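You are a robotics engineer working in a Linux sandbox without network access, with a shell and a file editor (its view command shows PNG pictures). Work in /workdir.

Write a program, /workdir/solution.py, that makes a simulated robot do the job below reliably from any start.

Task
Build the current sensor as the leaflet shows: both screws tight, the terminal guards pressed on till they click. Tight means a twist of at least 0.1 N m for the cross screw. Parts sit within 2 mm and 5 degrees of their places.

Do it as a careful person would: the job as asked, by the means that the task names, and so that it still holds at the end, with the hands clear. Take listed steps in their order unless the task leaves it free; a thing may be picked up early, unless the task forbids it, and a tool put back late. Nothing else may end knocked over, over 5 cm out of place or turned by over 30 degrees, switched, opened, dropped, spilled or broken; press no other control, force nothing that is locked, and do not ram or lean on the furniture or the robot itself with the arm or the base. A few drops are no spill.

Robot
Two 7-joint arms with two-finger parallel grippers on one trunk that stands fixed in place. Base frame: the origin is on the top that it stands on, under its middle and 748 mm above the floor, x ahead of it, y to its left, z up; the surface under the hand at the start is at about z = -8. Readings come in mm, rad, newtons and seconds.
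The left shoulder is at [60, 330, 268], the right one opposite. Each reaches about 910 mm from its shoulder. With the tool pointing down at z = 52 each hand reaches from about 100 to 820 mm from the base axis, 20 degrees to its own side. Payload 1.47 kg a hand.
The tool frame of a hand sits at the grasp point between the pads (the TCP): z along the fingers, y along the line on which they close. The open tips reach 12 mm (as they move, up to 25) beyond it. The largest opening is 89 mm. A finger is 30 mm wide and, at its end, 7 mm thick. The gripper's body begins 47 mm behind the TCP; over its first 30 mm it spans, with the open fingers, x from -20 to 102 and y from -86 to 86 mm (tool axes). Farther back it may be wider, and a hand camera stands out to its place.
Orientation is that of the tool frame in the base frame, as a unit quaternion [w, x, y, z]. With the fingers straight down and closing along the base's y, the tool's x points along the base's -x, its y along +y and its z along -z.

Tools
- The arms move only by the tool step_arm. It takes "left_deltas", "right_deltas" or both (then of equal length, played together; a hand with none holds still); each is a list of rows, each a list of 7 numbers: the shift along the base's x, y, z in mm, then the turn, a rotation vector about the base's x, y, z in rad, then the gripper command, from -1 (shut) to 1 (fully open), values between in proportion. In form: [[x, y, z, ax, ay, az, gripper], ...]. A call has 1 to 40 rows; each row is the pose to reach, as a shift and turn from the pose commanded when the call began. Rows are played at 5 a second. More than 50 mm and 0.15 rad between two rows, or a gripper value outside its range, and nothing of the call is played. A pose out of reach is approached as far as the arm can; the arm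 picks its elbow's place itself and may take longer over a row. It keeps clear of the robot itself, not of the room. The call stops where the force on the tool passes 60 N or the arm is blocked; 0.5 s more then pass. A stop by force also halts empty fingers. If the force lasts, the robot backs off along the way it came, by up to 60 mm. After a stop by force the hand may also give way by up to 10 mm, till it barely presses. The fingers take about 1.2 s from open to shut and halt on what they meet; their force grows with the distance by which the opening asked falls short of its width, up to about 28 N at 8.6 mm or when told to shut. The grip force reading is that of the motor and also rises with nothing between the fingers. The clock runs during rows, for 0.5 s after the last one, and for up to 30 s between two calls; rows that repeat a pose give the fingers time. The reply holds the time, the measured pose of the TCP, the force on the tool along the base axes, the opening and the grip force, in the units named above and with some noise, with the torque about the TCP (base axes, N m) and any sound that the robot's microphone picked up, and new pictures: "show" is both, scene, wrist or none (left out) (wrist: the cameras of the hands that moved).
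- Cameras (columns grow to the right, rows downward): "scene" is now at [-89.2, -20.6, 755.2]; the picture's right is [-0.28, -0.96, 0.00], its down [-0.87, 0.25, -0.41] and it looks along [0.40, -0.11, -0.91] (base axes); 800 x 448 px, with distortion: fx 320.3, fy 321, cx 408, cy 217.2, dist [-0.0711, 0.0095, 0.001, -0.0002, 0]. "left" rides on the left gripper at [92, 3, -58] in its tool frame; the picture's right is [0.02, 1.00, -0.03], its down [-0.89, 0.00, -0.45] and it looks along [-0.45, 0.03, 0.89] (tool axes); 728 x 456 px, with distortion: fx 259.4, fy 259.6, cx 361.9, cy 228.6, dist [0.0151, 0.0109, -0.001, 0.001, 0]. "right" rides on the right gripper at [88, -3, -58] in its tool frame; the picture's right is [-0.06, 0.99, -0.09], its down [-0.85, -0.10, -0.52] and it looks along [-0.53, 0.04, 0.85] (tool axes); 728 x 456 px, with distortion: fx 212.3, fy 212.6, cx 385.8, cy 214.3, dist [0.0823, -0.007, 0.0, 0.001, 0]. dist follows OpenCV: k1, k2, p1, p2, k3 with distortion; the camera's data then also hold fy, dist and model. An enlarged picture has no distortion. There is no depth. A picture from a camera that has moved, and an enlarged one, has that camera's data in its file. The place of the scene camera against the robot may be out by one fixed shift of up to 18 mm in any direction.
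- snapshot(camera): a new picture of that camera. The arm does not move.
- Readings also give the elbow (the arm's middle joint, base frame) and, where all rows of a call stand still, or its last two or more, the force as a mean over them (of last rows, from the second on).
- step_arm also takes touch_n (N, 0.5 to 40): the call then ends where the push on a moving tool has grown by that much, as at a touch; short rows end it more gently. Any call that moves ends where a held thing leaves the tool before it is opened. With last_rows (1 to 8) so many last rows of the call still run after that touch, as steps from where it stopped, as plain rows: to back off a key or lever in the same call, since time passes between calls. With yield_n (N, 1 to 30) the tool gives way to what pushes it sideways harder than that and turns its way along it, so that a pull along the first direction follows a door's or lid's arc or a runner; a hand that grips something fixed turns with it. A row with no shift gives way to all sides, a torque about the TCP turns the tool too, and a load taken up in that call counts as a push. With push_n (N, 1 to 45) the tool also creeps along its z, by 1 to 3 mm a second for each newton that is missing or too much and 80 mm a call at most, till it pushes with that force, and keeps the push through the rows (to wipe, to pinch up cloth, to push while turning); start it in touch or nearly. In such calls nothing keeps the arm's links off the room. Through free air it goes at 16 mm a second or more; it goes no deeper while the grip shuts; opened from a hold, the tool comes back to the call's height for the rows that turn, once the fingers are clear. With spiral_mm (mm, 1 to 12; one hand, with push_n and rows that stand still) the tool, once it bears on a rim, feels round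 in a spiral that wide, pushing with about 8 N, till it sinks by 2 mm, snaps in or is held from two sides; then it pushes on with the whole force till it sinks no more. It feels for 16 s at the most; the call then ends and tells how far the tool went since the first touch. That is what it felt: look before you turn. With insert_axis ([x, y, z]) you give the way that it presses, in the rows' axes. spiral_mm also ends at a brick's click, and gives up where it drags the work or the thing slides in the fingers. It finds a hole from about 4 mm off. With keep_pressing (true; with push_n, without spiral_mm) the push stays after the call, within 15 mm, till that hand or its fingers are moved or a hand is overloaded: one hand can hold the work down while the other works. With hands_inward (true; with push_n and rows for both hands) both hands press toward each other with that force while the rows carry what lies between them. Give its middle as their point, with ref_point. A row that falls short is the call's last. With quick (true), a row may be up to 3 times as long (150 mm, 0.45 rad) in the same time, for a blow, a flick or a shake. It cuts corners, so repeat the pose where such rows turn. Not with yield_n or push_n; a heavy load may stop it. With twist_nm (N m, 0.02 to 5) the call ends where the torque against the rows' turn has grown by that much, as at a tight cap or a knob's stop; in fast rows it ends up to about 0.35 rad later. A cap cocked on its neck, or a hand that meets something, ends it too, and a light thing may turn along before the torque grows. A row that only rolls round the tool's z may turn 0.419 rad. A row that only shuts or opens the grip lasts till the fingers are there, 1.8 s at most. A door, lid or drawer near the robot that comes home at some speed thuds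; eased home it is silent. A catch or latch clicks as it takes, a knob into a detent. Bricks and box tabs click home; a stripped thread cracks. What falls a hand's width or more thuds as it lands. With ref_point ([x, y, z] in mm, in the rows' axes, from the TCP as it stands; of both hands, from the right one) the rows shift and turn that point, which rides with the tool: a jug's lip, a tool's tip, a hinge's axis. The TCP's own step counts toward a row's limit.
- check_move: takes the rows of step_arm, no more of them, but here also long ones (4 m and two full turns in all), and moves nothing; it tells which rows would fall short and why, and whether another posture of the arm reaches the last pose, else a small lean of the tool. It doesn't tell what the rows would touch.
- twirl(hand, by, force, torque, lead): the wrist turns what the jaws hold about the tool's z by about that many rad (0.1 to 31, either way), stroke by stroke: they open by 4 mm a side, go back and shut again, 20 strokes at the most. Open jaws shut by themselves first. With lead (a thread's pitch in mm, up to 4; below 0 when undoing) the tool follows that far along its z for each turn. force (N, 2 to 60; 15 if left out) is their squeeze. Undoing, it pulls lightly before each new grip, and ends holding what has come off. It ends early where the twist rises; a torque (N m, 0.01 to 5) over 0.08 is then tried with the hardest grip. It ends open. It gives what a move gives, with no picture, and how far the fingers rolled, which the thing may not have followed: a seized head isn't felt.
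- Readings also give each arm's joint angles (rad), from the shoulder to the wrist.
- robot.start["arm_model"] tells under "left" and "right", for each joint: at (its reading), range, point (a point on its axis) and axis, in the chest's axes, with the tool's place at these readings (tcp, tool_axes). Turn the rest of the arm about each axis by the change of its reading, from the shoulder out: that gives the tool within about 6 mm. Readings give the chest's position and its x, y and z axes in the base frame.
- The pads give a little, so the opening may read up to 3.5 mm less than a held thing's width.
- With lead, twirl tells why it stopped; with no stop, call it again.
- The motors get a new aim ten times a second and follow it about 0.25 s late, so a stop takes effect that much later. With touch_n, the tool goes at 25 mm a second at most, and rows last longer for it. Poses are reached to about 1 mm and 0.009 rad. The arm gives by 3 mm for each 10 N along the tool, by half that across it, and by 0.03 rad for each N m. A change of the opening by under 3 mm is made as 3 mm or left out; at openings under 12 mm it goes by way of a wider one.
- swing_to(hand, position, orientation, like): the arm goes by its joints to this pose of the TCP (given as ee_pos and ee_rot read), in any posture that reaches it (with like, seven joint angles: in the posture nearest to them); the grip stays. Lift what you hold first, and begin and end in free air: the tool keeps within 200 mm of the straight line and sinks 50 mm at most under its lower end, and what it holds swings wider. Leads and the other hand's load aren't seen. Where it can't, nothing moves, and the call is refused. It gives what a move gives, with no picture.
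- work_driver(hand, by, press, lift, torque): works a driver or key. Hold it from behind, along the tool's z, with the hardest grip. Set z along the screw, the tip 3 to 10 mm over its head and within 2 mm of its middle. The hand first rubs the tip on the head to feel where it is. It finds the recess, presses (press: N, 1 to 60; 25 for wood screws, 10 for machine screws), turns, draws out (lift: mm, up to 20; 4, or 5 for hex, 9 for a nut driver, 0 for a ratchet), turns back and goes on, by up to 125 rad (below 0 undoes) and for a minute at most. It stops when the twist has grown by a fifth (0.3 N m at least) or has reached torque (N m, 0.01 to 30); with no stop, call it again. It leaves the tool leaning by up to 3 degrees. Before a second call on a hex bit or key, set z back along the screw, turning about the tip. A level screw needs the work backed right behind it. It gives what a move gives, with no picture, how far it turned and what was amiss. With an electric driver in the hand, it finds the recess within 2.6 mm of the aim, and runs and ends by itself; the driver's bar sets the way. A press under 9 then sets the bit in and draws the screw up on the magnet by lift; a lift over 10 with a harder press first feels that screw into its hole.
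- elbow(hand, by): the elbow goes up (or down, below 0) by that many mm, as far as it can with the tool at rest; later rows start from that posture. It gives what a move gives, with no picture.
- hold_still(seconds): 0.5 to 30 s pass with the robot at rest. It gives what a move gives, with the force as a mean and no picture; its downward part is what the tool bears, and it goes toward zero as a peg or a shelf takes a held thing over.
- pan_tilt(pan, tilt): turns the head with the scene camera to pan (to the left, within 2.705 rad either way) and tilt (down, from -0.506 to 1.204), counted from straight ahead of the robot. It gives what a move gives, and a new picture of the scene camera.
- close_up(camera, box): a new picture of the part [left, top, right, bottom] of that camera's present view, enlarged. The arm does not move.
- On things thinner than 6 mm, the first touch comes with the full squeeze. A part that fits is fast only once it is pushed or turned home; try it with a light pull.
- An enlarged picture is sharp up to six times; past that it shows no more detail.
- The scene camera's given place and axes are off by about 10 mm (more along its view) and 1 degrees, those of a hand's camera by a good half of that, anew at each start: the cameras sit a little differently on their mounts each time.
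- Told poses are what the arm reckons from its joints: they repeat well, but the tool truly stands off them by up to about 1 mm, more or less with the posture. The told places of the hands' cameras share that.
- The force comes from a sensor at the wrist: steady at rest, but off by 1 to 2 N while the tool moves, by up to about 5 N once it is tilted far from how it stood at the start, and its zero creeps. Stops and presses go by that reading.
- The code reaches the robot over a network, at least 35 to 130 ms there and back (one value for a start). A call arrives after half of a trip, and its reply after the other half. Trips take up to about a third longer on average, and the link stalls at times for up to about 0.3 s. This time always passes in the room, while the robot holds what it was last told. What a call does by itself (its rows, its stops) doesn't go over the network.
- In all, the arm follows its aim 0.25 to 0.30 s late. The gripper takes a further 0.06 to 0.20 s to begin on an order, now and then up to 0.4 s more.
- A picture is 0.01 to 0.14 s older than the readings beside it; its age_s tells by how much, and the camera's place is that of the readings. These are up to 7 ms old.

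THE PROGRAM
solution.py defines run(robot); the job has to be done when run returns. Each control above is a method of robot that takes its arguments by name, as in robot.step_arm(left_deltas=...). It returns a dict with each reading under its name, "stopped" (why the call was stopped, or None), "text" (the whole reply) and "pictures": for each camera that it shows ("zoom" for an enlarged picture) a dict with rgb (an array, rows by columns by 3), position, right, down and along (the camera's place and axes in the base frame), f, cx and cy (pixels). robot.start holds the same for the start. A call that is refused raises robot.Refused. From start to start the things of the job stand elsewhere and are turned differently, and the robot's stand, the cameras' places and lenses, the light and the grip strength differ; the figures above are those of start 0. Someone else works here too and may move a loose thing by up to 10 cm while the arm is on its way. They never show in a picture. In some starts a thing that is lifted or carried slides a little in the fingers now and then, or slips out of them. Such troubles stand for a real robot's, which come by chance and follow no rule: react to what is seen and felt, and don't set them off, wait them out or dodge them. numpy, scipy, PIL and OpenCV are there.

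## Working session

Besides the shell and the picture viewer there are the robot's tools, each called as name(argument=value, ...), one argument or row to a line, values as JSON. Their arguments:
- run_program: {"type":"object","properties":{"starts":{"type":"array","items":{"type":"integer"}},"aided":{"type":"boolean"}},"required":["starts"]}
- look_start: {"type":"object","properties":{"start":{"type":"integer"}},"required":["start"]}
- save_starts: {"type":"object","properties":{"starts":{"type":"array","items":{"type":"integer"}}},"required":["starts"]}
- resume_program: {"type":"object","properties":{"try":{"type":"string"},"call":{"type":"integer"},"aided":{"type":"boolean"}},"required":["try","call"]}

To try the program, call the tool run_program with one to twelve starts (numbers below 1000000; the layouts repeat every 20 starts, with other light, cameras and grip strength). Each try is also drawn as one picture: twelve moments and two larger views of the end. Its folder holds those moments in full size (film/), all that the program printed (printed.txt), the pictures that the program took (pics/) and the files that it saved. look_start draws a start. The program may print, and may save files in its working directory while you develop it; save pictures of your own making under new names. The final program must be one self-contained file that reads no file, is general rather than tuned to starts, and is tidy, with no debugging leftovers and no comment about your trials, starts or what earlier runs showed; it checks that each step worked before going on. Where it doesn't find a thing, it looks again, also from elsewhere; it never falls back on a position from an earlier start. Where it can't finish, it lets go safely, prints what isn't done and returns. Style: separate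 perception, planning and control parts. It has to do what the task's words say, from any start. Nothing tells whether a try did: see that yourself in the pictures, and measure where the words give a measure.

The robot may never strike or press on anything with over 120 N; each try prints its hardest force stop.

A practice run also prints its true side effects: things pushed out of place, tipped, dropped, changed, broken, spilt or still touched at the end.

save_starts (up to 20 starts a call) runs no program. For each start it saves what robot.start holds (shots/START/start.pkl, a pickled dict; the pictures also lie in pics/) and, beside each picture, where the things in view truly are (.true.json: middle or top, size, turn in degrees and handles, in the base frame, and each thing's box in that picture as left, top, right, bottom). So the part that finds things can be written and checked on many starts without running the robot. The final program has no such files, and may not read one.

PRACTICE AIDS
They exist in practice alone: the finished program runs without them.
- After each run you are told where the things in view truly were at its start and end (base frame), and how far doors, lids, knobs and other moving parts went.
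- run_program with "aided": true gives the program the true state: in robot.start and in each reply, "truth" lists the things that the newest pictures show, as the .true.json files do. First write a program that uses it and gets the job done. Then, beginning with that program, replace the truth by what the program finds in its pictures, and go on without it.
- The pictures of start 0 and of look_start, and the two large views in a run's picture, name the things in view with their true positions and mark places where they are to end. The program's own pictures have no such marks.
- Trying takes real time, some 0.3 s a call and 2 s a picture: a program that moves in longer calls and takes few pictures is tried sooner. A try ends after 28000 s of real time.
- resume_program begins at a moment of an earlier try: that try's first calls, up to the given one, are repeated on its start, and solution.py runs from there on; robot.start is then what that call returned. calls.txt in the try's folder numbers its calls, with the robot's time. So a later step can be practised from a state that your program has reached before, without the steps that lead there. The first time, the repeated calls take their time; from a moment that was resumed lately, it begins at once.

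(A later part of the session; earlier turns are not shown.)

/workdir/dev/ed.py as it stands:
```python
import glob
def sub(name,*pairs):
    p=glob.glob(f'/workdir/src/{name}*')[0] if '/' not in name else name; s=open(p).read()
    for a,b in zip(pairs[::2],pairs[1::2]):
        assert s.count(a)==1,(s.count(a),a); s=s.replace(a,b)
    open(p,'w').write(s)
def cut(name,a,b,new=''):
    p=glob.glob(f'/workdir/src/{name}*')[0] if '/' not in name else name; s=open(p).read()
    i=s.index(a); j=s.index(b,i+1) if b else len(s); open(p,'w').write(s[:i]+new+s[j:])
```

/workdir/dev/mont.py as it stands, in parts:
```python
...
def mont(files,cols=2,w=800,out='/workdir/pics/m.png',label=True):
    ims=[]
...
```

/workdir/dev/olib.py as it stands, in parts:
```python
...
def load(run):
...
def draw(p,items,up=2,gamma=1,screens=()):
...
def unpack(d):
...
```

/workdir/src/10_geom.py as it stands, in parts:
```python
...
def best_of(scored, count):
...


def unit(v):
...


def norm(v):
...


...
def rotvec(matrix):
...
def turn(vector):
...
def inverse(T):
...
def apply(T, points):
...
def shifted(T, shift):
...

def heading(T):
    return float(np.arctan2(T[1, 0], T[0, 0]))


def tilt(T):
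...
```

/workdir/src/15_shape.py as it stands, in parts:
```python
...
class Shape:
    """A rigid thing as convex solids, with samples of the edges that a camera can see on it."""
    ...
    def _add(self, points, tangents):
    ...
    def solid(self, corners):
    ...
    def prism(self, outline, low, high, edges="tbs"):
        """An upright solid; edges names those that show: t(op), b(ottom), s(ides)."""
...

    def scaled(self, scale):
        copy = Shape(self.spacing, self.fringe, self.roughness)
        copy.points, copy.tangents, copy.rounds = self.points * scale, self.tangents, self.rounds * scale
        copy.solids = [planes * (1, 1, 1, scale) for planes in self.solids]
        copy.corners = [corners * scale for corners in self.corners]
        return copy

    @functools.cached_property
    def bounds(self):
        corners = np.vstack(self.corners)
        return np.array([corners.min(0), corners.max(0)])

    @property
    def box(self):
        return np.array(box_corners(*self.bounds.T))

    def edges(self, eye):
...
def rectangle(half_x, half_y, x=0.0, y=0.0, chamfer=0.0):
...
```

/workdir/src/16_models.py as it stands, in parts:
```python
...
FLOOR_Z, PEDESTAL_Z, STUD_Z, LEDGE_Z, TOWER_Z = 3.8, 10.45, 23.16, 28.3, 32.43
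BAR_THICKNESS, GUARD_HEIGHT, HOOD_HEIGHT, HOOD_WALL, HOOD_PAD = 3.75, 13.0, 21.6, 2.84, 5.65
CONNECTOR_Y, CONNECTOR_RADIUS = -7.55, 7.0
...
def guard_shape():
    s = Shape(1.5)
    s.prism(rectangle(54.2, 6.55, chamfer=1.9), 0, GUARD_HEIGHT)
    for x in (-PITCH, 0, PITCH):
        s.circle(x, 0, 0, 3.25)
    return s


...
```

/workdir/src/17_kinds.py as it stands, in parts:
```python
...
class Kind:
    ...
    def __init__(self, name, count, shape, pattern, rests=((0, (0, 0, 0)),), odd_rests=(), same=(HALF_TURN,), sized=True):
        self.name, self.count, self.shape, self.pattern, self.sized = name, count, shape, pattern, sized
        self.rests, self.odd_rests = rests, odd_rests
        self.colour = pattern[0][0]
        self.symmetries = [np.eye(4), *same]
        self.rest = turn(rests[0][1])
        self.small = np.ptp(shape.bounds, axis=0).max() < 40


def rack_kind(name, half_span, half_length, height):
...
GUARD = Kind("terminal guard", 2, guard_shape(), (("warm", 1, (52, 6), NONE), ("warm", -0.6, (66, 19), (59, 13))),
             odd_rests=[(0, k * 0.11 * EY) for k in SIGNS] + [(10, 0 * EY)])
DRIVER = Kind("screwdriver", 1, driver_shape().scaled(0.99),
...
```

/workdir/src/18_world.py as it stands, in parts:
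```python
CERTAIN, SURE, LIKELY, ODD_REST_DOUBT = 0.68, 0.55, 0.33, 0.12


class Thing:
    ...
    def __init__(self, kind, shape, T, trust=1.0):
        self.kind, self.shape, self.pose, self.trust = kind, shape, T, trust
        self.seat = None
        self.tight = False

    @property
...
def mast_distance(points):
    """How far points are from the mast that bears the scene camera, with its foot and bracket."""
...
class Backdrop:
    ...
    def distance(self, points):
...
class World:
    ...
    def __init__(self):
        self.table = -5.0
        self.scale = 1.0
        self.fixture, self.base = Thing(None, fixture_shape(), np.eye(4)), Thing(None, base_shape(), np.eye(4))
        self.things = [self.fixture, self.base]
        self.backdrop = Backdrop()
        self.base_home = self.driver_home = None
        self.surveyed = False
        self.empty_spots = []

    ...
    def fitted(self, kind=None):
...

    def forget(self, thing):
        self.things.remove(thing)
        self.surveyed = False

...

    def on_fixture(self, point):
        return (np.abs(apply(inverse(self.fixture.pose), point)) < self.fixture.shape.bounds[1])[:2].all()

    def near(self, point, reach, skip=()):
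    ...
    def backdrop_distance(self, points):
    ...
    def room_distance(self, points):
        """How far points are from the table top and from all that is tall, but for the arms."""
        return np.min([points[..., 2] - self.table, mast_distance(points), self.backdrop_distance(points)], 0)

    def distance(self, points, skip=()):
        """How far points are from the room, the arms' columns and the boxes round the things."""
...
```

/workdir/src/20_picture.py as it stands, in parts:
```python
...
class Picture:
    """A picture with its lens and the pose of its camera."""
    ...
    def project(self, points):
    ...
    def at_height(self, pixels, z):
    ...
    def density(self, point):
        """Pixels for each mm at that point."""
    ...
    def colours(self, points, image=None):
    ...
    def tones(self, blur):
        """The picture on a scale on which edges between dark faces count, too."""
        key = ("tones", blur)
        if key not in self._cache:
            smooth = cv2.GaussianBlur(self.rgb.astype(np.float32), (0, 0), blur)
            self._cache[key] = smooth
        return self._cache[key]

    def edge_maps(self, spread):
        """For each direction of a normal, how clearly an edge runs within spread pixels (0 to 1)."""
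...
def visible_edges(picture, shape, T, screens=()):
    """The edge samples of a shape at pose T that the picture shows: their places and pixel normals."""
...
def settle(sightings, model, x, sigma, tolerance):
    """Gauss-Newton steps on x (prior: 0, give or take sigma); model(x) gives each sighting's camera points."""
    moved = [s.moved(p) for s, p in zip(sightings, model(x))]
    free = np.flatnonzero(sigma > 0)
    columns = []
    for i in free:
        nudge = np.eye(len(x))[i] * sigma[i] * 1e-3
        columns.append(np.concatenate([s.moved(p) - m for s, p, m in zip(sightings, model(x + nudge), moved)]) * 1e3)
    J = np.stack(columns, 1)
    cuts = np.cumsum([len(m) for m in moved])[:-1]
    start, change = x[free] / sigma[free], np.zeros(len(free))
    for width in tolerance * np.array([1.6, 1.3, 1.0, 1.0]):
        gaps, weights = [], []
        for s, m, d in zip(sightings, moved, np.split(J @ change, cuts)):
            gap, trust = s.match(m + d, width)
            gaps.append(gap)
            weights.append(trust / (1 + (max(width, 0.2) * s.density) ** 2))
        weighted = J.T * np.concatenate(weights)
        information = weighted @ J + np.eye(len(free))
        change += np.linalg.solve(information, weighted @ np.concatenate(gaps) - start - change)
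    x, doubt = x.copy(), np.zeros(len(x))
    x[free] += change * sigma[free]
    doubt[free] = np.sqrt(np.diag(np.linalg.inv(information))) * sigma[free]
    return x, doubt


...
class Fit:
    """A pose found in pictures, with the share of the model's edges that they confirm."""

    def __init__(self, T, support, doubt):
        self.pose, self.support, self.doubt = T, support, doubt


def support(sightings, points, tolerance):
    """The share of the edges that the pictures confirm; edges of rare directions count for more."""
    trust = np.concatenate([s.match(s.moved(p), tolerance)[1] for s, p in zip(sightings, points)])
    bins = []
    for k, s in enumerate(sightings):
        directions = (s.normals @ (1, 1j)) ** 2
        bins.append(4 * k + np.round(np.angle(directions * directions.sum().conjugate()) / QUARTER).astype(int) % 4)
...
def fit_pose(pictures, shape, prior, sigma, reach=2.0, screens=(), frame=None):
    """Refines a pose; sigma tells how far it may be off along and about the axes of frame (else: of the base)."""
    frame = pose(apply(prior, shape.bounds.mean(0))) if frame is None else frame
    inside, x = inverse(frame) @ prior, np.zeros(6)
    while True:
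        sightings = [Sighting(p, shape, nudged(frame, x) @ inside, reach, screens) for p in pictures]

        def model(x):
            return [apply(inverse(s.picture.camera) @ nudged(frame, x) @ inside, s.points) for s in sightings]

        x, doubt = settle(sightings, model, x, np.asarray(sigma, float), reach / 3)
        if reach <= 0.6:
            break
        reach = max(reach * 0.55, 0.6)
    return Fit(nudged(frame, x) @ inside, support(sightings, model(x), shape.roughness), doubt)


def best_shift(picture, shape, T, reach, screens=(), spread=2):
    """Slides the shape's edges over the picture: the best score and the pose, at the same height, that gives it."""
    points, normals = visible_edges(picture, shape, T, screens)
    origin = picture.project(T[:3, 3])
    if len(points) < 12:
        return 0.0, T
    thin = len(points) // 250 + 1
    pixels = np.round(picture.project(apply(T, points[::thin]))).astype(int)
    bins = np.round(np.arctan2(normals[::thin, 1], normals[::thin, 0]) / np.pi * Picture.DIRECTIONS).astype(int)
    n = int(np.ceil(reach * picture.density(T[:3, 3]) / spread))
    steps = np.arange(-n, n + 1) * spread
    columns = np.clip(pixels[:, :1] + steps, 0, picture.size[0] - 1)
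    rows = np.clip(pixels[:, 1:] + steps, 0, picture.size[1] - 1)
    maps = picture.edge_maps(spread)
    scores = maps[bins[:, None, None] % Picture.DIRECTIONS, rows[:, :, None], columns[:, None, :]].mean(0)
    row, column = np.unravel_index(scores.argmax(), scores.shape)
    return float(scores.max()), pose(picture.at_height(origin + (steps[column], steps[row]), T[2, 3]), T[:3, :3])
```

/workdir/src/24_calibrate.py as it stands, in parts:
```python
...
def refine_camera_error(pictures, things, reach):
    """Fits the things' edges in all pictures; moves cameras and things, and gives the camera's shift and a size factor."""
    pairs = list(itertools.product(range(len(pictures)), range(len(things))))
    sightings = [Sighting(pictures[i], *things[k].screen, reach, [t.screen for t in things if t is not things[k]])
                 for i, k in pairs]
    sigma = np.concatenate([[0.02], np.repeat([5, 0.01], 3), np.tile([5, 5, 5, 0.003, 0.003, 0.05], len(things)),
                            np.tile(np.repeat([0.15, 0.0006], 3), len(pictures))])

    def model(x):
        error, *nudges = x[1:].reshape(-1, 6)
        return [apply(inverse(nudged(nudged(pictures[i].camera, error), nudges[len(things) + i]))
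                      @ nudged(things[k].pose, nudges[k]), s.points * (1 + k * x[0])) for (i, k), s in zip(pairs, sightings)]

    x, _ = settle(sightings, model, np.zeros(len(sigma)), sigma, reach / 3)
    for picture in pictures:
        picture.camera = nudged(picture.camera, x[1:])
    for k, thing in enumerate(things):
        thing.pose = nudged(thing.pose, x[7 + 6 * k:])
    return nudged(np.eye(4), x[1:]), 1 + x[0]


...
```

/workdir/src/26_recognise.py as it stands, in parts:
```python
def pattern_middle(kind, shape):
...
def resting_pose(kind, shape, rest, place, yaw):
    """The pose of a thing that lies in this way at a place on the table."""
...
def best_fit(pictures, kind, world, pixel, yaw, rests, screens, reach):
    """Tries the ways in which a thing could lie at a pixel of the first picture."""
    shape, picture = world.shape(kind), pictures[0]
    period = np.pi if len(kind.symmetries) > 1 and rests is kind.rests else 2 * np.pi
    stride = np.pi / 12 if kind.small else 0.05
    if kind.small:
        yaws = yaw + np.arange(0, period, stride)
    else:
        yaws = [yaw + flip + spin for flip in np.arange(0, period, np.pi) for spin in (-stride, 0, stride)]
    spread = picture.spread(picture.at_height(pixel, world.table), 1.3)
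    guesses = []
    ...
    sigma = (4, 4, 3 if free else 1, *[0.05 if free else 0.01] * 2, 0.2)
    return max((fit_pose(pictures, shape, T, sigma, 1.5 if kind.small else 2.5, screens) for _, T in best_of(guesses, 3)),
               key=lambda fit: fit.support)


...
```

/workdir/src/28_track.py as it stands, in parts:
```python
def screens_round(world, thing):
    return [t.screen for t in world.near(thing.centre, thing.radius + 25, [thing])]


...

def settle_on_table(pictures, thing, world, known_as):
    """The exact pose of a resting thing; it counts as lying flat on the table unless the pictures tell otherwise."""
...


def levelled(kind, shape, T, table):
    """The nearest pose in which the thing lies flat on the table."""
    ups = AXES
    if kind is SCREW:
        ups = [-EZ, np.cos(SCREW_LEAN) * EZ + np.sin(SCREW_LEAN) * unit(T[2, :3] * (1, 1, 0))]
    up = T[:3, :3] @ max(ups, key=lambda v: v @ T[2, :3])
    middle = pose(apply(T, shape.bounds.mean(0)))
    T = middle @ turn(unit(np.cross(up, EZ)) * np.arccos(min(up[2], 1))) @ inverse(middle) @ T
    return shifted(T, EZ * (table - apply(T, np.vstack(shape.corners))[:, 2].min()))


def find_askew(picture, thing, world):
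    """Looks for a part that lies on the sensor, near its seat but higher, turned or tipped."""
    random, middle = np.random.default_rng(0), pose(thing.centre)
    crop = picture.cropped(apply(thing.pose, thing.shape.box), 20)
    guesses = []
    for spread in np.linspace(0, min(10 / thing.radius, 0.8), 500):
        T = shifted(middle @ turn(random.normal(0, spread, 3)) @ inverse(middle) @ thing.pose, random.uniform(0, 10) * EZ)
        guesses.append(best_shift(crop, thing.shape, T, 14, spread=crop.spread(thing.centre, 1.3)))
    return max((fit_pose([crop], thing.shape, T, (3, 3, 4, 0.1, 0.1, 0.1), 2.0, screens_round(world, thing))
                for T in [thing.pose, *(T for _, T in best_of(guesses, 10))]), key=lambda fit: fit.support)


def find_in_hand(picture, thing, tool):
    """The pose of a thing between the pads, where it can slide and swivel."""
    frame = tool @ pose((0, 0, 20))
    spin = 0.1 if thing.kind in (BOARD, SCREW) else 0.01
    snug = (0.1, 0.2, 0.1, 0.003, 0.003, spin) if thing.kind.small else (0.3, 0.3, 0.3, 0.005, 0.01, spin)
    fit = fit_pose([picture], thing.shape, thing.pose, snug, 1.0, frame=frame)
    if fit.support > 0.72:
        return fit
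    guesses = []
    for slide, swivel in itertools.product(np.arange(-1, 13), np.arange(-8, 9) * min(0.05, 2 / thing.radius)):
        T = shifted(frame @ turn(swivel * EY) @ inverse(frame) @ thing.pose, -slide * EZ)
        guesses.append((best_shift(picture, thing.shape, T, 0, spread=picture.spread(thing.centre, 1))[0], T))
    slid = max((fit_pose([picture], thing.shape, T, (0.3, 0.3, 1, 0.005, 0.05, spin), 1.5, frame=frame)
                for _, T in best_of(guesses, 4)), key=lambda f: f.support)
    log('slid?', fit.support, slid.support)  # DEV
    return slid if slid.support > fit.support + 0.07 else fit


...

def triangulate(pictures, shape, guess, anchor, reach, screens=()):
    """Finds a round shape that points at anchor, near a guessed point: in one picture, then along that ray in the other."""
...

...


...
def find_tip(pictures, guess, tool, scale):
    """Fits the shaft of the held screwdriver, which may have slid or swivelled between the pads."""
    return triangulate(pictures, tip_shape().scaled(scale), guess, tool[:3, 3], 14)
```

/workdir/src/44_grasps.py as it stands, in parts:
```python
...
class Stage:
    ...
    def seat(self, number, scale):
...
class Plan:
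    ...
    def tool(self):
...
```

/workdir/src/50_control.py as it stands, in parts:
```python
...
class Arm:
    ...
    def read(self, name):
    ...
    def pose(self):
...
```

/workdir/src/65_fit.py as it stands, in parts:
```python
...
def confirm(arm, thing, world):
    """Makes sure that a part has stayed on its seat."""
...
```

View /workdir/pics/m.png

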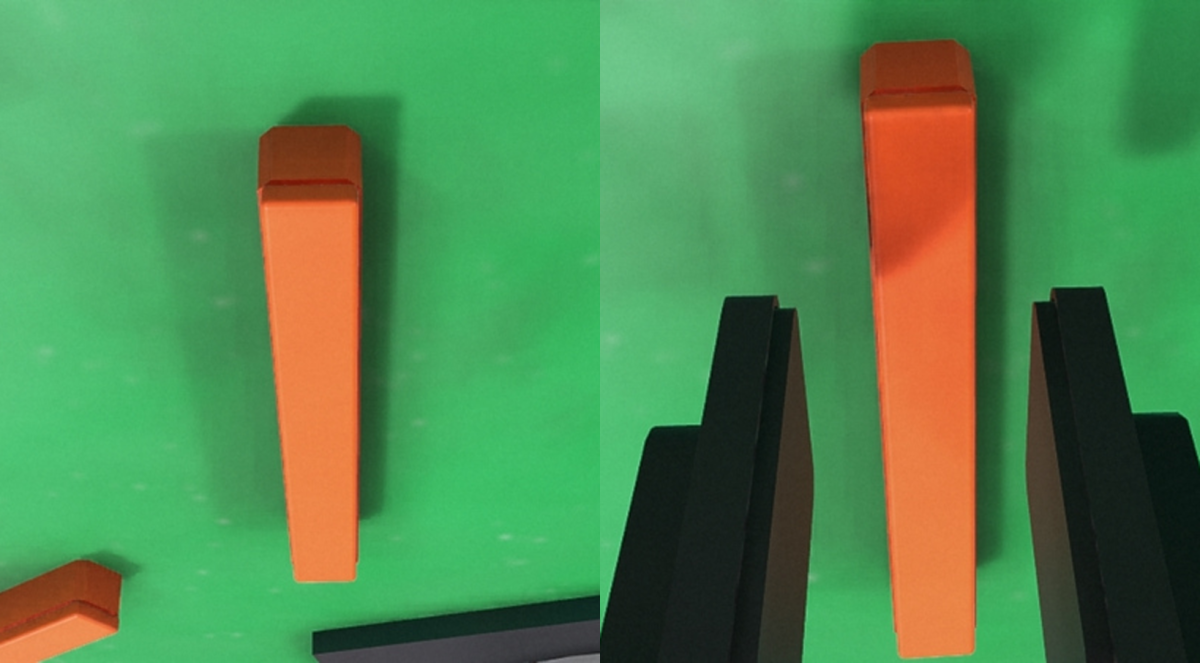

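```bash
cd /workdir && cat > dev/t16.py <<'E'
exec(open('/workdir/dev/olib.py').read())
D=pickle.load(open('/workdir/runs/028_start105/kept.pkl','rb')); st=pickle.load(open(sorted(glob.glob('/workdir/runs/028_start105/state_*'))[0],'rb'))
P=[unpack(d) for d in D if d.get('kind')=='terminal guard']; T0=P[0].d['fit']
def g(L,W,h1,H,cl,cw):
    s=Shape(1.5); s.prism(rectangle(L,W,chamfer=1.9),0,h1,"b"); s.prism(rectangle(L-cl,W-cw),h1,H,"tb"); return s.scaled(st['scale'])
x=[54.2,6.55,10.2,13,0,0]
T=pose((*T0[:2,3],st['table']),rot(heading(T0)*EZ)); _,T=best_shift(P[0],g(*x),T,15,spread=4); 
def ev(x): return fit_pose(P,g(*x),T,(3,3,0.2,0,0,0.1),1.5)
f=ev(x); T=f.pose; print(f.support,T[:3,3],st['table'],st['scale'])
for step in (0.4,0.2,0.1):
  for _ in range(2):
    for i in range(6):
        for s in (-step,step):
            y=list(x); y[i]+=s; h=ev(y)
            if h.support>f.support+0.001: x,f=y,h
  print(np.round(x,2),f.support)
mont([draw(p,[(g(*x),f.pose)],2)[:,300:1120] for p in P],2,500)
E
python3 dev/t16.py
```

```text
0.6772082387055776 [ 247.73 -298.87   -7.13] -6.577383542662765 1.0498339771883953
[53.8   6.55  9.4  12.2   0.8   0.  ] 0.7387749758395915
[53.8   6.35  9.2  12.6   0.8   0.  ] 0.7838448047589762
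[53.8   6.35  9.3  12.6   0.8   0.  ] 0.7849518800963167
```

View /workdir/pics/m.png

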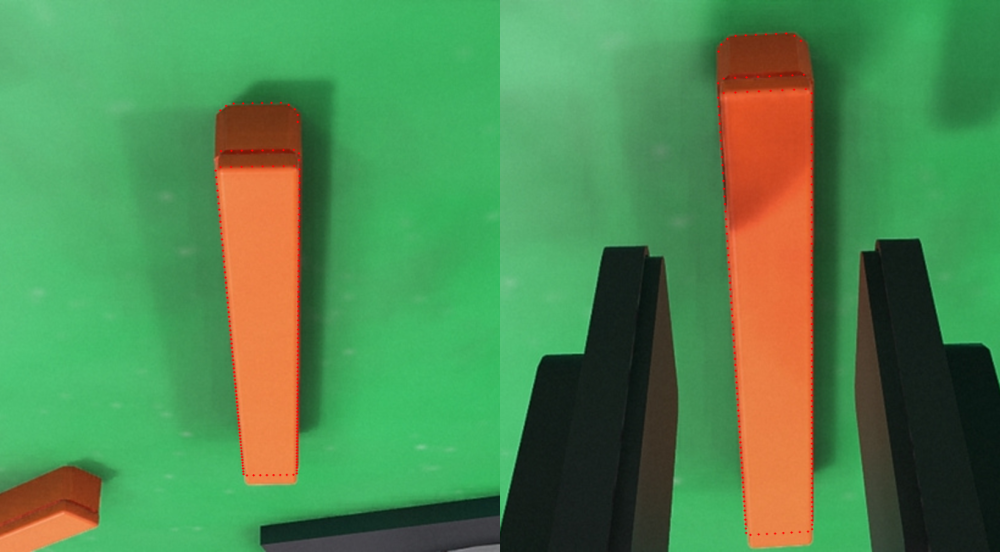

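```bash
cd /workdir && cat > dev/t17.py <<'E'
exec(open('/workdir/dev/olib.py').read())
D=pickle.load(open('/workdir/runs/028_start105/kept.pkl','rb')); st=pickle.load(open(sorted(glob.glob('/workdir/runs/028_start105/state_*'))[0],'rb'))
P=[unpack(d) for d in D if d.get('kind')=='terminal guard']; T0=P[0].d['fit']
T=pose((247.7,-298.9,st['table']),rot(heading(T0)*EZ))
for p in P:
    xs=np.arange(-75,100,0.05); pts=apply(T,np.outer(xs,EX)); c=p.colours(pts,p.tones(0.7)); px=p.project(pts)
    g=np.linalg.norm(np.gradient(c,axis=0),axis=1)/np.linalg.norm(np.gradient(px,axis=0),axis=1); g=ndimage.gaussian_filter1d(g,2)
    e=apply(inverse(T),p.eye); print('eye',e)
    for i in np.flatnonzero((g==ndimage.maximum_filter1d(g,9))&(g>2.5)):
        print(round(xs[i],2),round(g[i],1),c[max(i-12,0)].round(),c[min(i+12,len(c)-1)].round(),'x at z=10,14:',[round(xs[i]+(e[0]-xs[i])*z/e[2],2) for z in (10,14)])
E
python3 dev/t17.py; grep -l "terminal guard" runs/0[12]*/log.txt | xargs grep -c "^held"
```

```text
eye [-177.85    3.66  126.21]
-66.15 3.1 [ 71. 181. 104.] [ 69. 176. 101.] x at z=10,14: [np.float64(-75.0), np.float64(-78.54)]
-62.55 8.9 [ 64. 165.  92.] [ 50. 135.  73.] x at z=10,14: [np.float64(-71.69), np.float64(-75.34)]
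-61.9 9.8 [ 57. 150.  82.] [ 42. 120.  62.] x at z=10,14: [np.float64(-71.09), np.float64(-74.76)]
-59.85 4.1 [ 38. 111.  56.] [ 35. 102.  50.] x at z=10,14: [np.float64(-69.2), np.float64(-72.94)]
-57.45 25.2 [38. 91. 46.] [104.  53.  22.] x at z=10,14: [np.float64(-66.99), np.float64(-70.8)]
-53.3 3.4 [112.  53.  22.] [117.  55.  24.] x at z=10,14: [np.float64(-63.17), np.float64(-67.12)]
-47.05 12.7 [130.  57.  25.] [127.  30.  10.] x at z=10,14: [np.float64(-57.41), np.float64(-61.56)]
-46.05 10.9 [128.  31.   9.] [127.  55.  25.] x at z=10,14: [np.float64(-56.49), np.float64(-60.67)]
-42.4 29.4 [160.  65.  26.] [234. 106.  54.] x at z=10,14: [np.float64(-53.13), np.float64(-57.42)]
-40.15 3.1 [237. 122.  67.] [239. 127.  71.] x at z=10,14: [np.float64(-51.06), np.float64(-55.42)]
-24.85 3.4 [237. 127.  69.] [241. 130.  73.] x at z=10,14: [np.float64(-36.97), np.float64(-41.82)]
1.05 2.5 [238. 129.  70.] [240. 131.  72.] x at z=10,14: [np.float64(-13.12), np.float64(-18.79)]
87.8 52.2 [181. 160.  97.] [112. 174. 103.] x at z=10,14: [np.float64(66.75), np.float64(58.33)]
88.75 37.5 [125. 173. 104.] [ 78. 179. 102.] x at z=10,14: [np.float64(67.63), np.float64(59.18)]
90.35 3.9 [ 71. 181. 102.] [ 65. 183. 101.] x at z=10,14: [np.float64(69.1), np.float64(60.6)]
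93.7 2.5 [ 64. 183. 101.] [ 66. 185. 102.] x at z=10,14: [np.float64(72.18), np.float64(63.58)]
eye [-135.53   -2.47  117.22]
-61.8 2.6 [ 42. 129.  66.] [ 40. 120.  61.] x at z=10,14: [np.float64(-68.09), np.float64(-70.61)]
-59.65 3.5 [ 38. 116.  58.] [ 38. 108.  54.] x at z=10,14: [np.float64(-66.12), np.float64(-68.71)]
-57.85 28.0 [ 39. 106.  52.] [112.  49.  21.] x at z=10,14: [np.float64(-64.48), np.float64(-67.13)]
-54.2 2.8 [120.  49.  21.] [127.  52.  24.] x at z=10,14: [np.float64(-61.14), np.float64(-63.91)]
-50.3 5.4 [139.  52.  24.] [134.  43.  21.] x at z=10,14: [np.float64(-57.57), np.float64(-60.48)]
-49.55 8.0 [140.  41.  18.] [138.  55.  22.] x at z=10,14: [np.float64(-56.88), np.float64(-59.82)]
-47.15 21.3 [150.  57.  22.] [223.  88.  42.] x at z=10,14: [np.float64(-54.69), np.float64(-57.71)]
-45.6 4.4 [229.  91.  45.] [223.  82.  39.] x at z=10,14: [np.float64(-53.27), np.float64(-56.34)]
-22.7 3.7 [210.  76.  39.] [220.  82.  45.] x at z=10,14: [np.float64(-32.33), np.float64(-36.18)]
-21.85 4.9 [217.  79.  43.] [228.  89.  50.] x at z=10,14: [np.float64(-31.55), np.float64(-35.43)]
-19.6 3.2 [232.  95.  52.] [234. 105.  56.] x at z=10,14: [np.float64(-29.49), np.float64(-33.45)]
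84.15 50.6 [201. 153.  89.] [100. 175. 101.] x at z=10,14: [np.float64(65.41), np.float64(57.91)]
runs/011_start109/log.txt:3
runs/012_start109/log.txt:21
runs/014_start109/log.txt:1
runs/015_start109/log.txt:1
runs/018_start109/log.txt:0
runs/026_start109/log.txt:3
runs/027_start109/log.txt:21
runs/027_start114/log.txt:6
runs/028_start100/log.txt:48
runs/028_start101/log.txt:38
runs/028_start102/log.txt:70
runs/028_start103/log.txt:77
runs/028_start104/log.txt:53
runs/028_start105/log.txt:42
runs/028_start106/log.txt:6
runs/028_start107/log.txt:65
```

```bash
cd /workdir && cp -r src src_v1 && cd dev && cat > e1.py <<'E'
from ed import *
sub('10_','''def heading(T):''','''def swung(T, point, spin):
    """Pose T turned by a rotation vector about a point."""
    return pose(point) @ turn(spin) @ shifted(T, -point)


def heading(T):''')
sub('15_','''    @functools.cached_property
''','''    def joined(self, other, shift):
        """This shape together with another one, which is shifted against it."""
        copy = self.scaled(1.0)
        copy._add(other.points + shift, other.tangents)
        for corners in other.corners:
            copy.solid(corners + shift)
        return copy

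    @functools.cached_property
''')
sub('16_','3.75, 13.0, 21.6','3.75, 13.23, 21.6',
'''    s.prism(rectangle(54.2, 6.55, chamfer=1.9), 0, GUARD_HEIGHT)
''','''    s.prism(rectangle(54.8, 6.6), 9.45, GUARD_HEIGHT)
    s.prism(rectangle(54.8, 6.6, chamfer=1.9), 0, 9.45, "b")
''')
sub('17_','''        self.small = np.ptp(shape.bounds, axis=0).max() < 40
''','''        self.small = np.ptp(shape.bounds, axis=0).max() < 40
        self.round = len(shape.rounds) > 0 and not shape.rounds[:, :2].any()
''','''odd_rests=[(0, k * 0.11 * EY) for k in SIGNS] + [(10, 0 * EY)])''',
'''odd_rests=[(0, k * 0.11 * EY) for k in SIGNS] + [(10, 0 * EY)] + ON_OTHER_FACES[:2])''')
sub('18_','''CERTAIN, SURE, LIKELY, ODD_REST_DOUBT = 0.68, 0.55, 0.33, 0.12
''','''CERTAIN, SURE, LIKELY, ODD_REST_DOUBT = 0.68, 0.55, 0.33, 0.12
CEILING = 880.0
''','''        self.seat = None
        self.tight = False
''','''        self.seat = None
        self.tight = self.astray = False
''','''        self.base_home = self.driver_home = None
''','''        self.base_home, self.homes = None, {}
''','''    def forget(self, thing):''','''    def fitted_at(self, kind, seat):
        return next((t for t in self.fitted(kind) if norm(t.seat[:2, 3] - seat[:2, 3]) < 5), None)

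    def forget(self, thing):''','''    def on_fixture(self, point):
        return (np.abs(apply(inverse(self.fixture.pose), point)) < self.fixture.shape.bounds[1])[:2].all()
''','''    def on_fixture(self, point, margin=0.0):
        return (np.abs(apply(inverse(self.fixture.pose), point)) < self.fixture.shape.bounds[1] + margin)[:2].all()
''','''        return np.min([points[..., 2] - self.table, mast_distance(points), self.backdrop_distance(points)], 0)
''','''        heights = points[..., 2]
        return np.min([heights - self.table, CEILING - heights, mast_distance(points), self.backdrop_distance(points)], 0)
''')
sub('20_','''    x, doubt = x.copy(), np.zeros(len(x))
    x[free] += change * sigma[free]
    doubt[free] = np.sqrt(np.diag(np.linalg.inv(information))) * sigma[free]
    return x, doubt
''','''    x = x.copy()
    x[free] += change * sigma[free]
    return x
''','''    """A pose found in pictures, with the share of the model's edges that they confirm."""

    def __init__(self, T, support, doubt):
        self.pose, self.support, self.doubt = T, support, doubt
''','''    """A pose found in pictures, with the share of the model's edges that they confirm.

    The merit compares fits to the same pictures: one that explains more edges counts for more.
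    """

    def __init__(self, T, share, samples):
        self.pose, self.support, self.merit = T, share, share + 0.25 * np.log(samples + 1)


def likeliest(fits):
    return max(fits, key=lambda fit: fit.merit)
''','x, doubt = settle(','x = settle(',
'shape.roughness), doubt)','shape.roughness), sum(len(s.points) for s in sightings))',
'''        """The picture on a scale on which edges between dark faces count, too."""
        key = ("tones", blur)
        if key not in self._cache:
            smooth = cv2.GaussianBlur(self.rgb.astype(np.float32), (0, 0), blur)
            self._cache[key] = smooth
''','''        key = ("tones", blur)
        if key not in self._cache:
            self._cache[key] = cv2.GaussianBlur(self.rgb.astype(np.float32), (0, 0), blur)
''')
cut('20_','def best_shift(',None,'''def edge_scores(picture, shape, T, offsets, spread, screens=()):
    """How well the shape's edges match the picture when they are shifted by each of these pixel offsets."""
    points, normals = visible_edges(picture, shape, T, screens)
    if len(points) < 12:
        return np.zeros(len(offsets))
    thin = len(points) // 250 + 1
    pixels, offsets = np.round(picture.project(apply(T, points[::thin]))).astype(int), np.round(offsets).astype(int)
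    bins = np.round(np.arctan2(normals[::thin, 1], normals[::thin, 0]) / np.pi * Picture.DIRECTIONS).astype(int)
    columns, rows = (np.clip(pixels[:, k, None] + offsets[:, k], 0, picture.size[k] - 1) for k in (0, 1))
    return picture.edge_maps(spread)[bins[:, None] % Picture.DIRECTIONS, rows, columns].mean(0)


def best_shift(picture, shape, T, reach, screens=(), spread=2):
    """Slides the shape's edges over the picture: the best score and the pose, at the same height, that gives it."""
    n = int(np.ceil(reach * picture.density(T[:3, 3]) / spread))
    offsets = spread * np.mgrid[-n:n + 1, -n:n + 1].reshape(2, -1).T
    scores = edge_scores(picture, shape, T, offsets, spread, screens)
    pixel = picture.project(T[:3, 3]) + offsets[scores.argmax()] * scores.any()
    return float(scores.max()), pose(picture.at_height(pixel, T[2, 3]), T[:3, :3])


def best_place(pictures, shape, T, reach, depth):
    """Slides a shape across the first picture, then along that ray in the others: the best score and its pose."""
    spreads = [p.spread(T[:3, 3], 1.3) for p in pictures]
    score, T = best_shift(pictures[0], shape, T, reach, spread=spreads[0])
    middle = apply(T, shape.bounds.mean(0))
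    shifts = np.outer(np.arange(-depth, depth + 1), unit(middle - pictures[0].eye))
    scores = np.full(len(shifts), score)
    for picture, spread in zip(pictures[1:], spreads[1:]):
        scores += edge_scores(picture, shape, T, picture.project(middle + shifts) - picture.project(middle), spread)
    return scores.max() / len(pictures), shifted(T, shifts[scores.argmax()])
''')
sub('24_','x, _ = settle(','x = settle(')
sub('26_','''    middle = pose(apply(T, shape.bounds.mean(0)))
    return max((best_shift(picture, shape, middle @ turn(spin * EZ) @ inverse(middle) @ T, reach,
                           spread=picture.spread(T[:3, 3], blur)) for spin in np.linspace(-angle, angle, 5)), key=first)
''','''    middle, spread = apply(T, shape.bounds.mean(0)), picture.spread(T[:3, 3], blur)
    return max((best_shift(picture, shape, swung(T, middle, spin * EZ), reach, spread=spread)
                for spin in np.linspace(-angle, angle, 5)), key=first)


def unrolled(kind, T):
    """For a round thing, the same pose with its y level."""
    return T @ turn(np.arctan2(-T[2, 1], -T[2, 0]) * EZ) if kind.round else T


def bearing(thing):
    """The yaw of a lying thing, counted from its usual rest."""
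    return heading(unrolled(thing.kind, thing.pose) @ inverse(thing.kind.rest))
''','''    return max((fit_pose(pictures, shape, T, sigma, 1.5 if kind.small else 2.5, screens) for _, T in best_of(guesses, 3)),
               key=lambda fit: fit.support)
''','''    fit = max((fit_pose(pictures, shape, T, sigma, 1.5 if kind.small else 2.5, screens) for _, T in best_of(guesses, 3)),
              key=lambda f: f.support)
    fit.pose = unrolled(kind, fit.pose)
    return fit
''')
cut('28_','def settle_on_table','def triangulate','''def levelled(kind, shape, T, table):
    """The nearest pose in which the thing lies flat on the table."""
    T = unrolled(kind, T)
    ups = [-EZ, kind.rest[2, :3]] if kind.round else AXES
    up = T[:3, :3] @ max(ups, key=lambda v: v @ T[2, :3])
    T = swung(T, apply(T, shape.bounds.mean(0)), unit(np.cross(up, EZ)) * np.arccos(min(up[2], 1)))
    return shifted(T, EZ * (table - apply(T, np.vstack(shape.corners))[:, 2].min()))


def intrusion(thing, T, world):
    """How deep the thing would stick in the table or in other things at this pose."""
    points = apply(T, np.vstack([thing.shape.points, [corners.mean(0) for corners in thing.shape.corners]]))
    sure = [t for t in world.near(points.mean(0), thing.radius, [thing]) if t.trust > SURE]
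    return max(0, world.table - points[:, 2].min(), *(-t.shape.distance(apply(inverse(t.pose), points)).min() for t in sure))


def fit_resting(pictures, thing, T, world):
    """The exact pose of a resting thing near pose T; it lies flat on the table unless the pictures tell otherwise."""
    screens = screens_round(world, thing)
    fit = fit_pose(pictures, thing.shape, T, (3, 3, 3, 0.1, 0.1, 0.1), 1.8, screens)
    flat = levelled(thing.kind, thing.shape, fit.pose, world.table)
    gaps = apply(flat, thing.shape.box) - apply(unrolled(thing.kind, fit.pose), thing.shape.box)
    if np.abs(gaps).max() < 3:
        ray = flat[:3, 3] - pictures[0].eye
        flat = shifted(flat, ray * (1, 1, 0) * gaps[:, 2].mean() / ray[2])
        lying = fit_pose(pictures, thing.shape, flat, (3, 3, 0.3, 0, 0, 0.1), 1.1, screens)
        lying.merit += 0.05
        fit = likeliest([fit, lying])
    fit.pose = unrolled(thing.kind, fit.pose)
    fit.merit -= 0.15 * np.clip(intrusion(thing, fit.pose, world) - 1.2, 0, 3)
    return fit


def find_on_table(pictures, thing, world):
    """Finds a thing that lies on the table near its last pose, on whichever face."""
    kind, fits = thing.kind, []
    pixel = pictures[0].project(apply(thing.pose, pattern_middle(kind, thing.shape)))
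    for rests in (kind.rests, *([rest] for rest in kind.odd_rests)):
        T = best_fit(pictures[:1], kind, world, pixel, bearing(thing), rests, screens_round(world, thing), 13).pose
        fits.append(fit_resting(pictures, thing, T, world))
        fits[-1].merit += 0.02 * (rests is kind.rests)
    return likeliest(fits)


def find_anyhow(pictures, thing, world, reach):
    """Finds a thing that lies in any way, also tipped or on other things, within reach of its last place."""
    random, kind, shape = np.random.default_rng(0), thing.kind, thing.shape
    rests, guesses = [*kind.rests, *kind.odd_rests], []
    heights = (8, 45) if world.on_fixture(thing.centre) else (0, 14)
    for _ in range(2000):
        yaw = random.uniform(0, 2 * np.pi) if kind.small else np.pi * random.integers(2) + random.normal(0, reach / 100)
        lean = rot(random.normal(0, random.uniform(0, min(16 / thing.radius, 0.5)), 3) * (1, 1, 0))
        rest = 0, rotvec(lean @ rot(rests[random.integers(len(rests))][1]))
        T = resting_pose(kind, shape, rest, (world.table + random.uniform(*heights)) * EZ, bearing(thing) + yaw)
        middle = apply(T, shape.bounds.mean(0))
        T = shifted(T, pictures[0].at_height(pictures[0].project(thing.centre), middle[2]) - middle)
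        guesses.append(best_shift(pictures[0], shape, T, reach, spread=pictures[0].spread(thing.centre, 2)))

    def rated(T, depth):
        score, T = best_place(pictures, shape, T, 3, depth)
        return score - 0.03 * np.clip(intrusion(thing, T, world) - 1.5, 0, 3), T

    def jolted(T, size):
        return rated(swung(T, apply(T, shape.bounds.mean(0)), T[:3, :3] @ random.normal(0, size / girths)), 5)

    girths = np.sqrt(thing.radius ** 2 - np.ptp(shape.bounds, axis=0) ** 2 / 4)
    guesses = [rated(T, 15) for _, T in [(1, thing.pose), *best_of(guesses, 150)]]
    for count, size in ((40, 2.5), (24, 1.8), (14, 1.2), (8, 0.8)):
        guesses = best_of(guesses, count)
        for _ in range(8):
            guesses = [max(guess, jolted(guess[1], size), key=first) for guess in guesses]
    return likeliest(fit_resting(pictures, thing, T, world) for _, T in guesses)


def find_resting(pictures, thing, world):
    """Finds a resting thing in close pictures from several places."""
    if thing.astray or world.on_fixture(thing.centre):
        return find_anyhow(pictures, thing, world, STRAY_REACH if thing.astray else 12)
    fit = find_on_table(pictures, thing, world)
    if fit.support < 0.82:
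        fit.merit += 0.03
        other = find_anyhow(pictures, thing, world, 15)
        log('anyhow', *[(round(f.support, 2), round(f.merit, 2), f.pose[:3, 3], round(np.degrees(tilt(f.pose)))) for f in (fit, other)])  # DEV
        fit = likeliest([fit, other])
    return fit


def find_in_hand(pictures, thing, tool):
    """The pose of a thing between the pads, where it can slide and swivel."""
    frame = tool @ pose((0, 0, 20))
    spin = 0.1 if thing.kind in (BOARD, SCREW) else 0.01
    snug = (0.1, 0.2, 0.1, 0.003, 0.003, spin) if thing.kind.small else (0.3, 0.3, 0.3, 0.005, 0.01, spin)
    fit = fit_pose(pictures, thing.shape, thing.pose, snug, 1.0, frame=frame)
    if fit.support > 0.72:
        return fit
    spreads, guesses = [p.spread(thing.centre, 1) for p in pictures], []
    downward = unit(tool[2, 1] * tool[:3, 1] - EZ)
    slides = np.vstack([np.outer(np.arange(-1, 13), way) for way in [tool[:3, 2], downward][:1 + (tool[2, 2] > -0.95)]])
    swivels = np.arange(-10, 11) * min(0.05, 2 / thing.radius)
    for slide, swivel, twist in itertools.product(slides, swivels, np.arange(-2, 3) * 0.025 if thing.kind is BOARD else [0]):
        T = shifted(frame @ turn((0, swivel, twist)) @ inverse(frame) @ thing.pose, slide)
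        guesses.append((sum(best_shift(p, thing.shape, T, 0, spread=s)[0] for p, s in zip(pictures, spreads)), T))
    slid = max((fit_pose(pictures, thing.shape, T, (0.5, 0.3, 1, 0.005, 0.05, spin), 1.5, frame=frame)
                for _, T in best_of(guesses, 4)), key=lambda f: f.support)
    log('slid?', fit.support, slid.support)  # DEV
    return slid if slid.support > np.clip(0.78, fit.support + 0.07, fit.support + 0.2) else fit


def find_base_again(picture, world):
    """The pose of the base, which has some play in the fixture; a hood that is on it counts with it."""
    shape, screens, T = world.base.shape, screens_round(world, world.base), world.base.pose
    for hood in world.fitted(HOOD):
        if hood.tight:
            shape, screens = shape.joined(hood.shape, hood.seat[:3, 3]), [s for s in screens if s[0] is not hood.shape]
    sigma = (2, 2, 0.3, 0.002, 0.002, 0.02)
    fits = [fit_pose([picture], shape, T, sigma, 1.5, screens)]
    if fits[0].support < 0.6:
        spread = picture.spread(world.base.centre, 1)
        guesses = [best_shift(picture, shape, T @ turn(spin * EZ), 10, screens, spread) for spin in np.linspace(-0.07, 0.07, 11)]
        fits.append(fit_pose([picture], shape, max(guesses, key=first)[1], sigma, 1.5, screens))
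    return max(fits, key=lambda fit: fit.support)


''')
sub('28_','def screens_round(world, thing):','STRAY_REACH = 40\n\n\ndef screens_round(world, thing):','tool[:3, 3], 14)','tool[:3, 3], 22)')
E
python3 e1.py; cd ..; grep -h "^base" runs/028_start10[0345]/log.txt | sed 's/  */ /g' | awk '{printf "%s:%s ", $2, $(NF-1)} NR%45==0{print ""}' | tr -d ']' | cut -c1-520
```

```text
0.65:-0.93 0.61:-0.15 0.69:-0.09 0.68:-0.16 0.67:0.13 0.72:-0.06 0.72:0.41 0.71:0.32 0.71:-0.57 0.76:1.74 0.78:0.15 0.76:-0.17 0.73:0.16 0.73:0.06 0.73:-0.13 0.77:-0.09 0.79:-0.04 0.79:0.18 0.78:-0.03 0.65:-1.54 0.65:-0.29 0.67:-0.32 0.53:2.05 0.73:0.29 0.75:-0.01 0.73: 0.73:0.01 0.75:-0.36 0.65:0.21 0.63:-0.03 0.73:-0.39 0.99: 0.7:0.13 0.73:-0.61 0.73: 0.64:-0.97 0.77:0.88 0.6:0.87 0.96: 0.57:-1.14 0.73:0.37 0.75:0.63 0.77:0.16 0.95:-0.25 0.36:0.08 
0.58:-0.02 0.54:-0.71 0.8: 0.74:-0.21 0.78:-0.03 0.74:-0.17 0.73:0.19 0.77:-0.17 0.8:0.34 0.77:0.25 0.8:-0.18 0.8:-0.05 0.79:0.08 0.78:-0.26 0.75: 0.74:0.16 0.75:0.06 0.77:-0.24 0.81:0.27 0.79:-0.34 0.81:-0.05 0.76:0.13 0.73:0.11 0.8:0.17 0.74:-0.39 0.72: 0.78: 0.77:0.55 0.78:-0.22 0.81:-0.06 0.75:0.02 0.74:0.03 0.8:-0.24 0.71:0.11 0.82:0.08 0.83:-0.12 0.89:0.05 0.59:-0.04 0.96:0.15 0.95:0.16 0.96:0.06 0.96:-0.06 0.95:-0.03 0.94:0.15 0.72:-0.24 
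0.96:0.11 0.95:0.09 0.95:-0.02 0.95: 0.94:-0.04 0.95:-0.02 0.7:-0.05 0.94:0.12 0.95:0.02 0.94:-0.04 0.95:0.09 0.94:-0.11 0.94:0.05 0.76:-0.15 0.94:0.06 0.95:-0.04 0.94:0.09 0.95:0.05 0.93:-0.11 0.94:0.16 0.71:-0.16 0.96:-0.02 0.94:0.02 0.95:0.19 0.94:-0.11 0.95:-0.05 0.94:0.11 0.71: 0.94:0.18 0.95:-0.08 0.95:0.05 0.94:-0.13 0.95:0.09 0.97:0.09 0.74:-0.22 0.76:0.23 0.76:-0.26 0.74:0.16 0.73: 0.75:-0.18 0.69:0.14 0.65:0.18 0.69:-0.16 0.8:0.36 0.78:-0.12 
0.79:0.04 0.7:-0.08 0.69:0.02 0.69:-0.14 0.8:0.24 0.8:0.11 0.8:0.04 0.8:0.02 0.81:-0.09 0.76:-0.28 0.75:-0.09 0.73:0.09 0.73:-0.05 0.71: 0.69:0.12 0.71:0.09 0.72:-0.32 0.77:0.59 0.75:0.05 0.78:0.11 0.68:0.08 0.69:-0.12 0.77:-0.41 0.0:0. 0.81:-0.52 0.66:0.21 0.7:0.73 0.68:0.05 0.6:1.68 0.53:-0.64 0.58:0.01 0.95:-0.2 0.89:0.12 0.52:1.17 0.54:-0.32 0.52:2.08 0.55: 0.76:-0.79 0.73:0.37 0.76:-0.28 0.74:0.91 0.72:0.69 0.75:-0.56 0.77:0.42 0.72: 
0.76:-0.58 0.82:0.01 0.79:0.13 0.75:0.14 0.79:-0.14 0.75:-0.15 0.74:0.07 0.75:-0.12 0.78: 0.79: 0.75:0.03 0.73: 0.73:0.38 0.74:-0.19 0.76:-0.88 0.79:-0.13 0.77:-0.07 0.74: 0.77:0.24 0.77:-0.19 0.61:0.75 0.62:-0.06 0.68:-0.13 0.78:-0.34 0.7:-0.36 0.77:-0.11 0.75:0.82 0.78: 0.78:0.07 0.66:1.03 0.67:-0.12 0.95:-0.16 0.8:0.04 0.51:-0.46 0.59:-0.53 
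```

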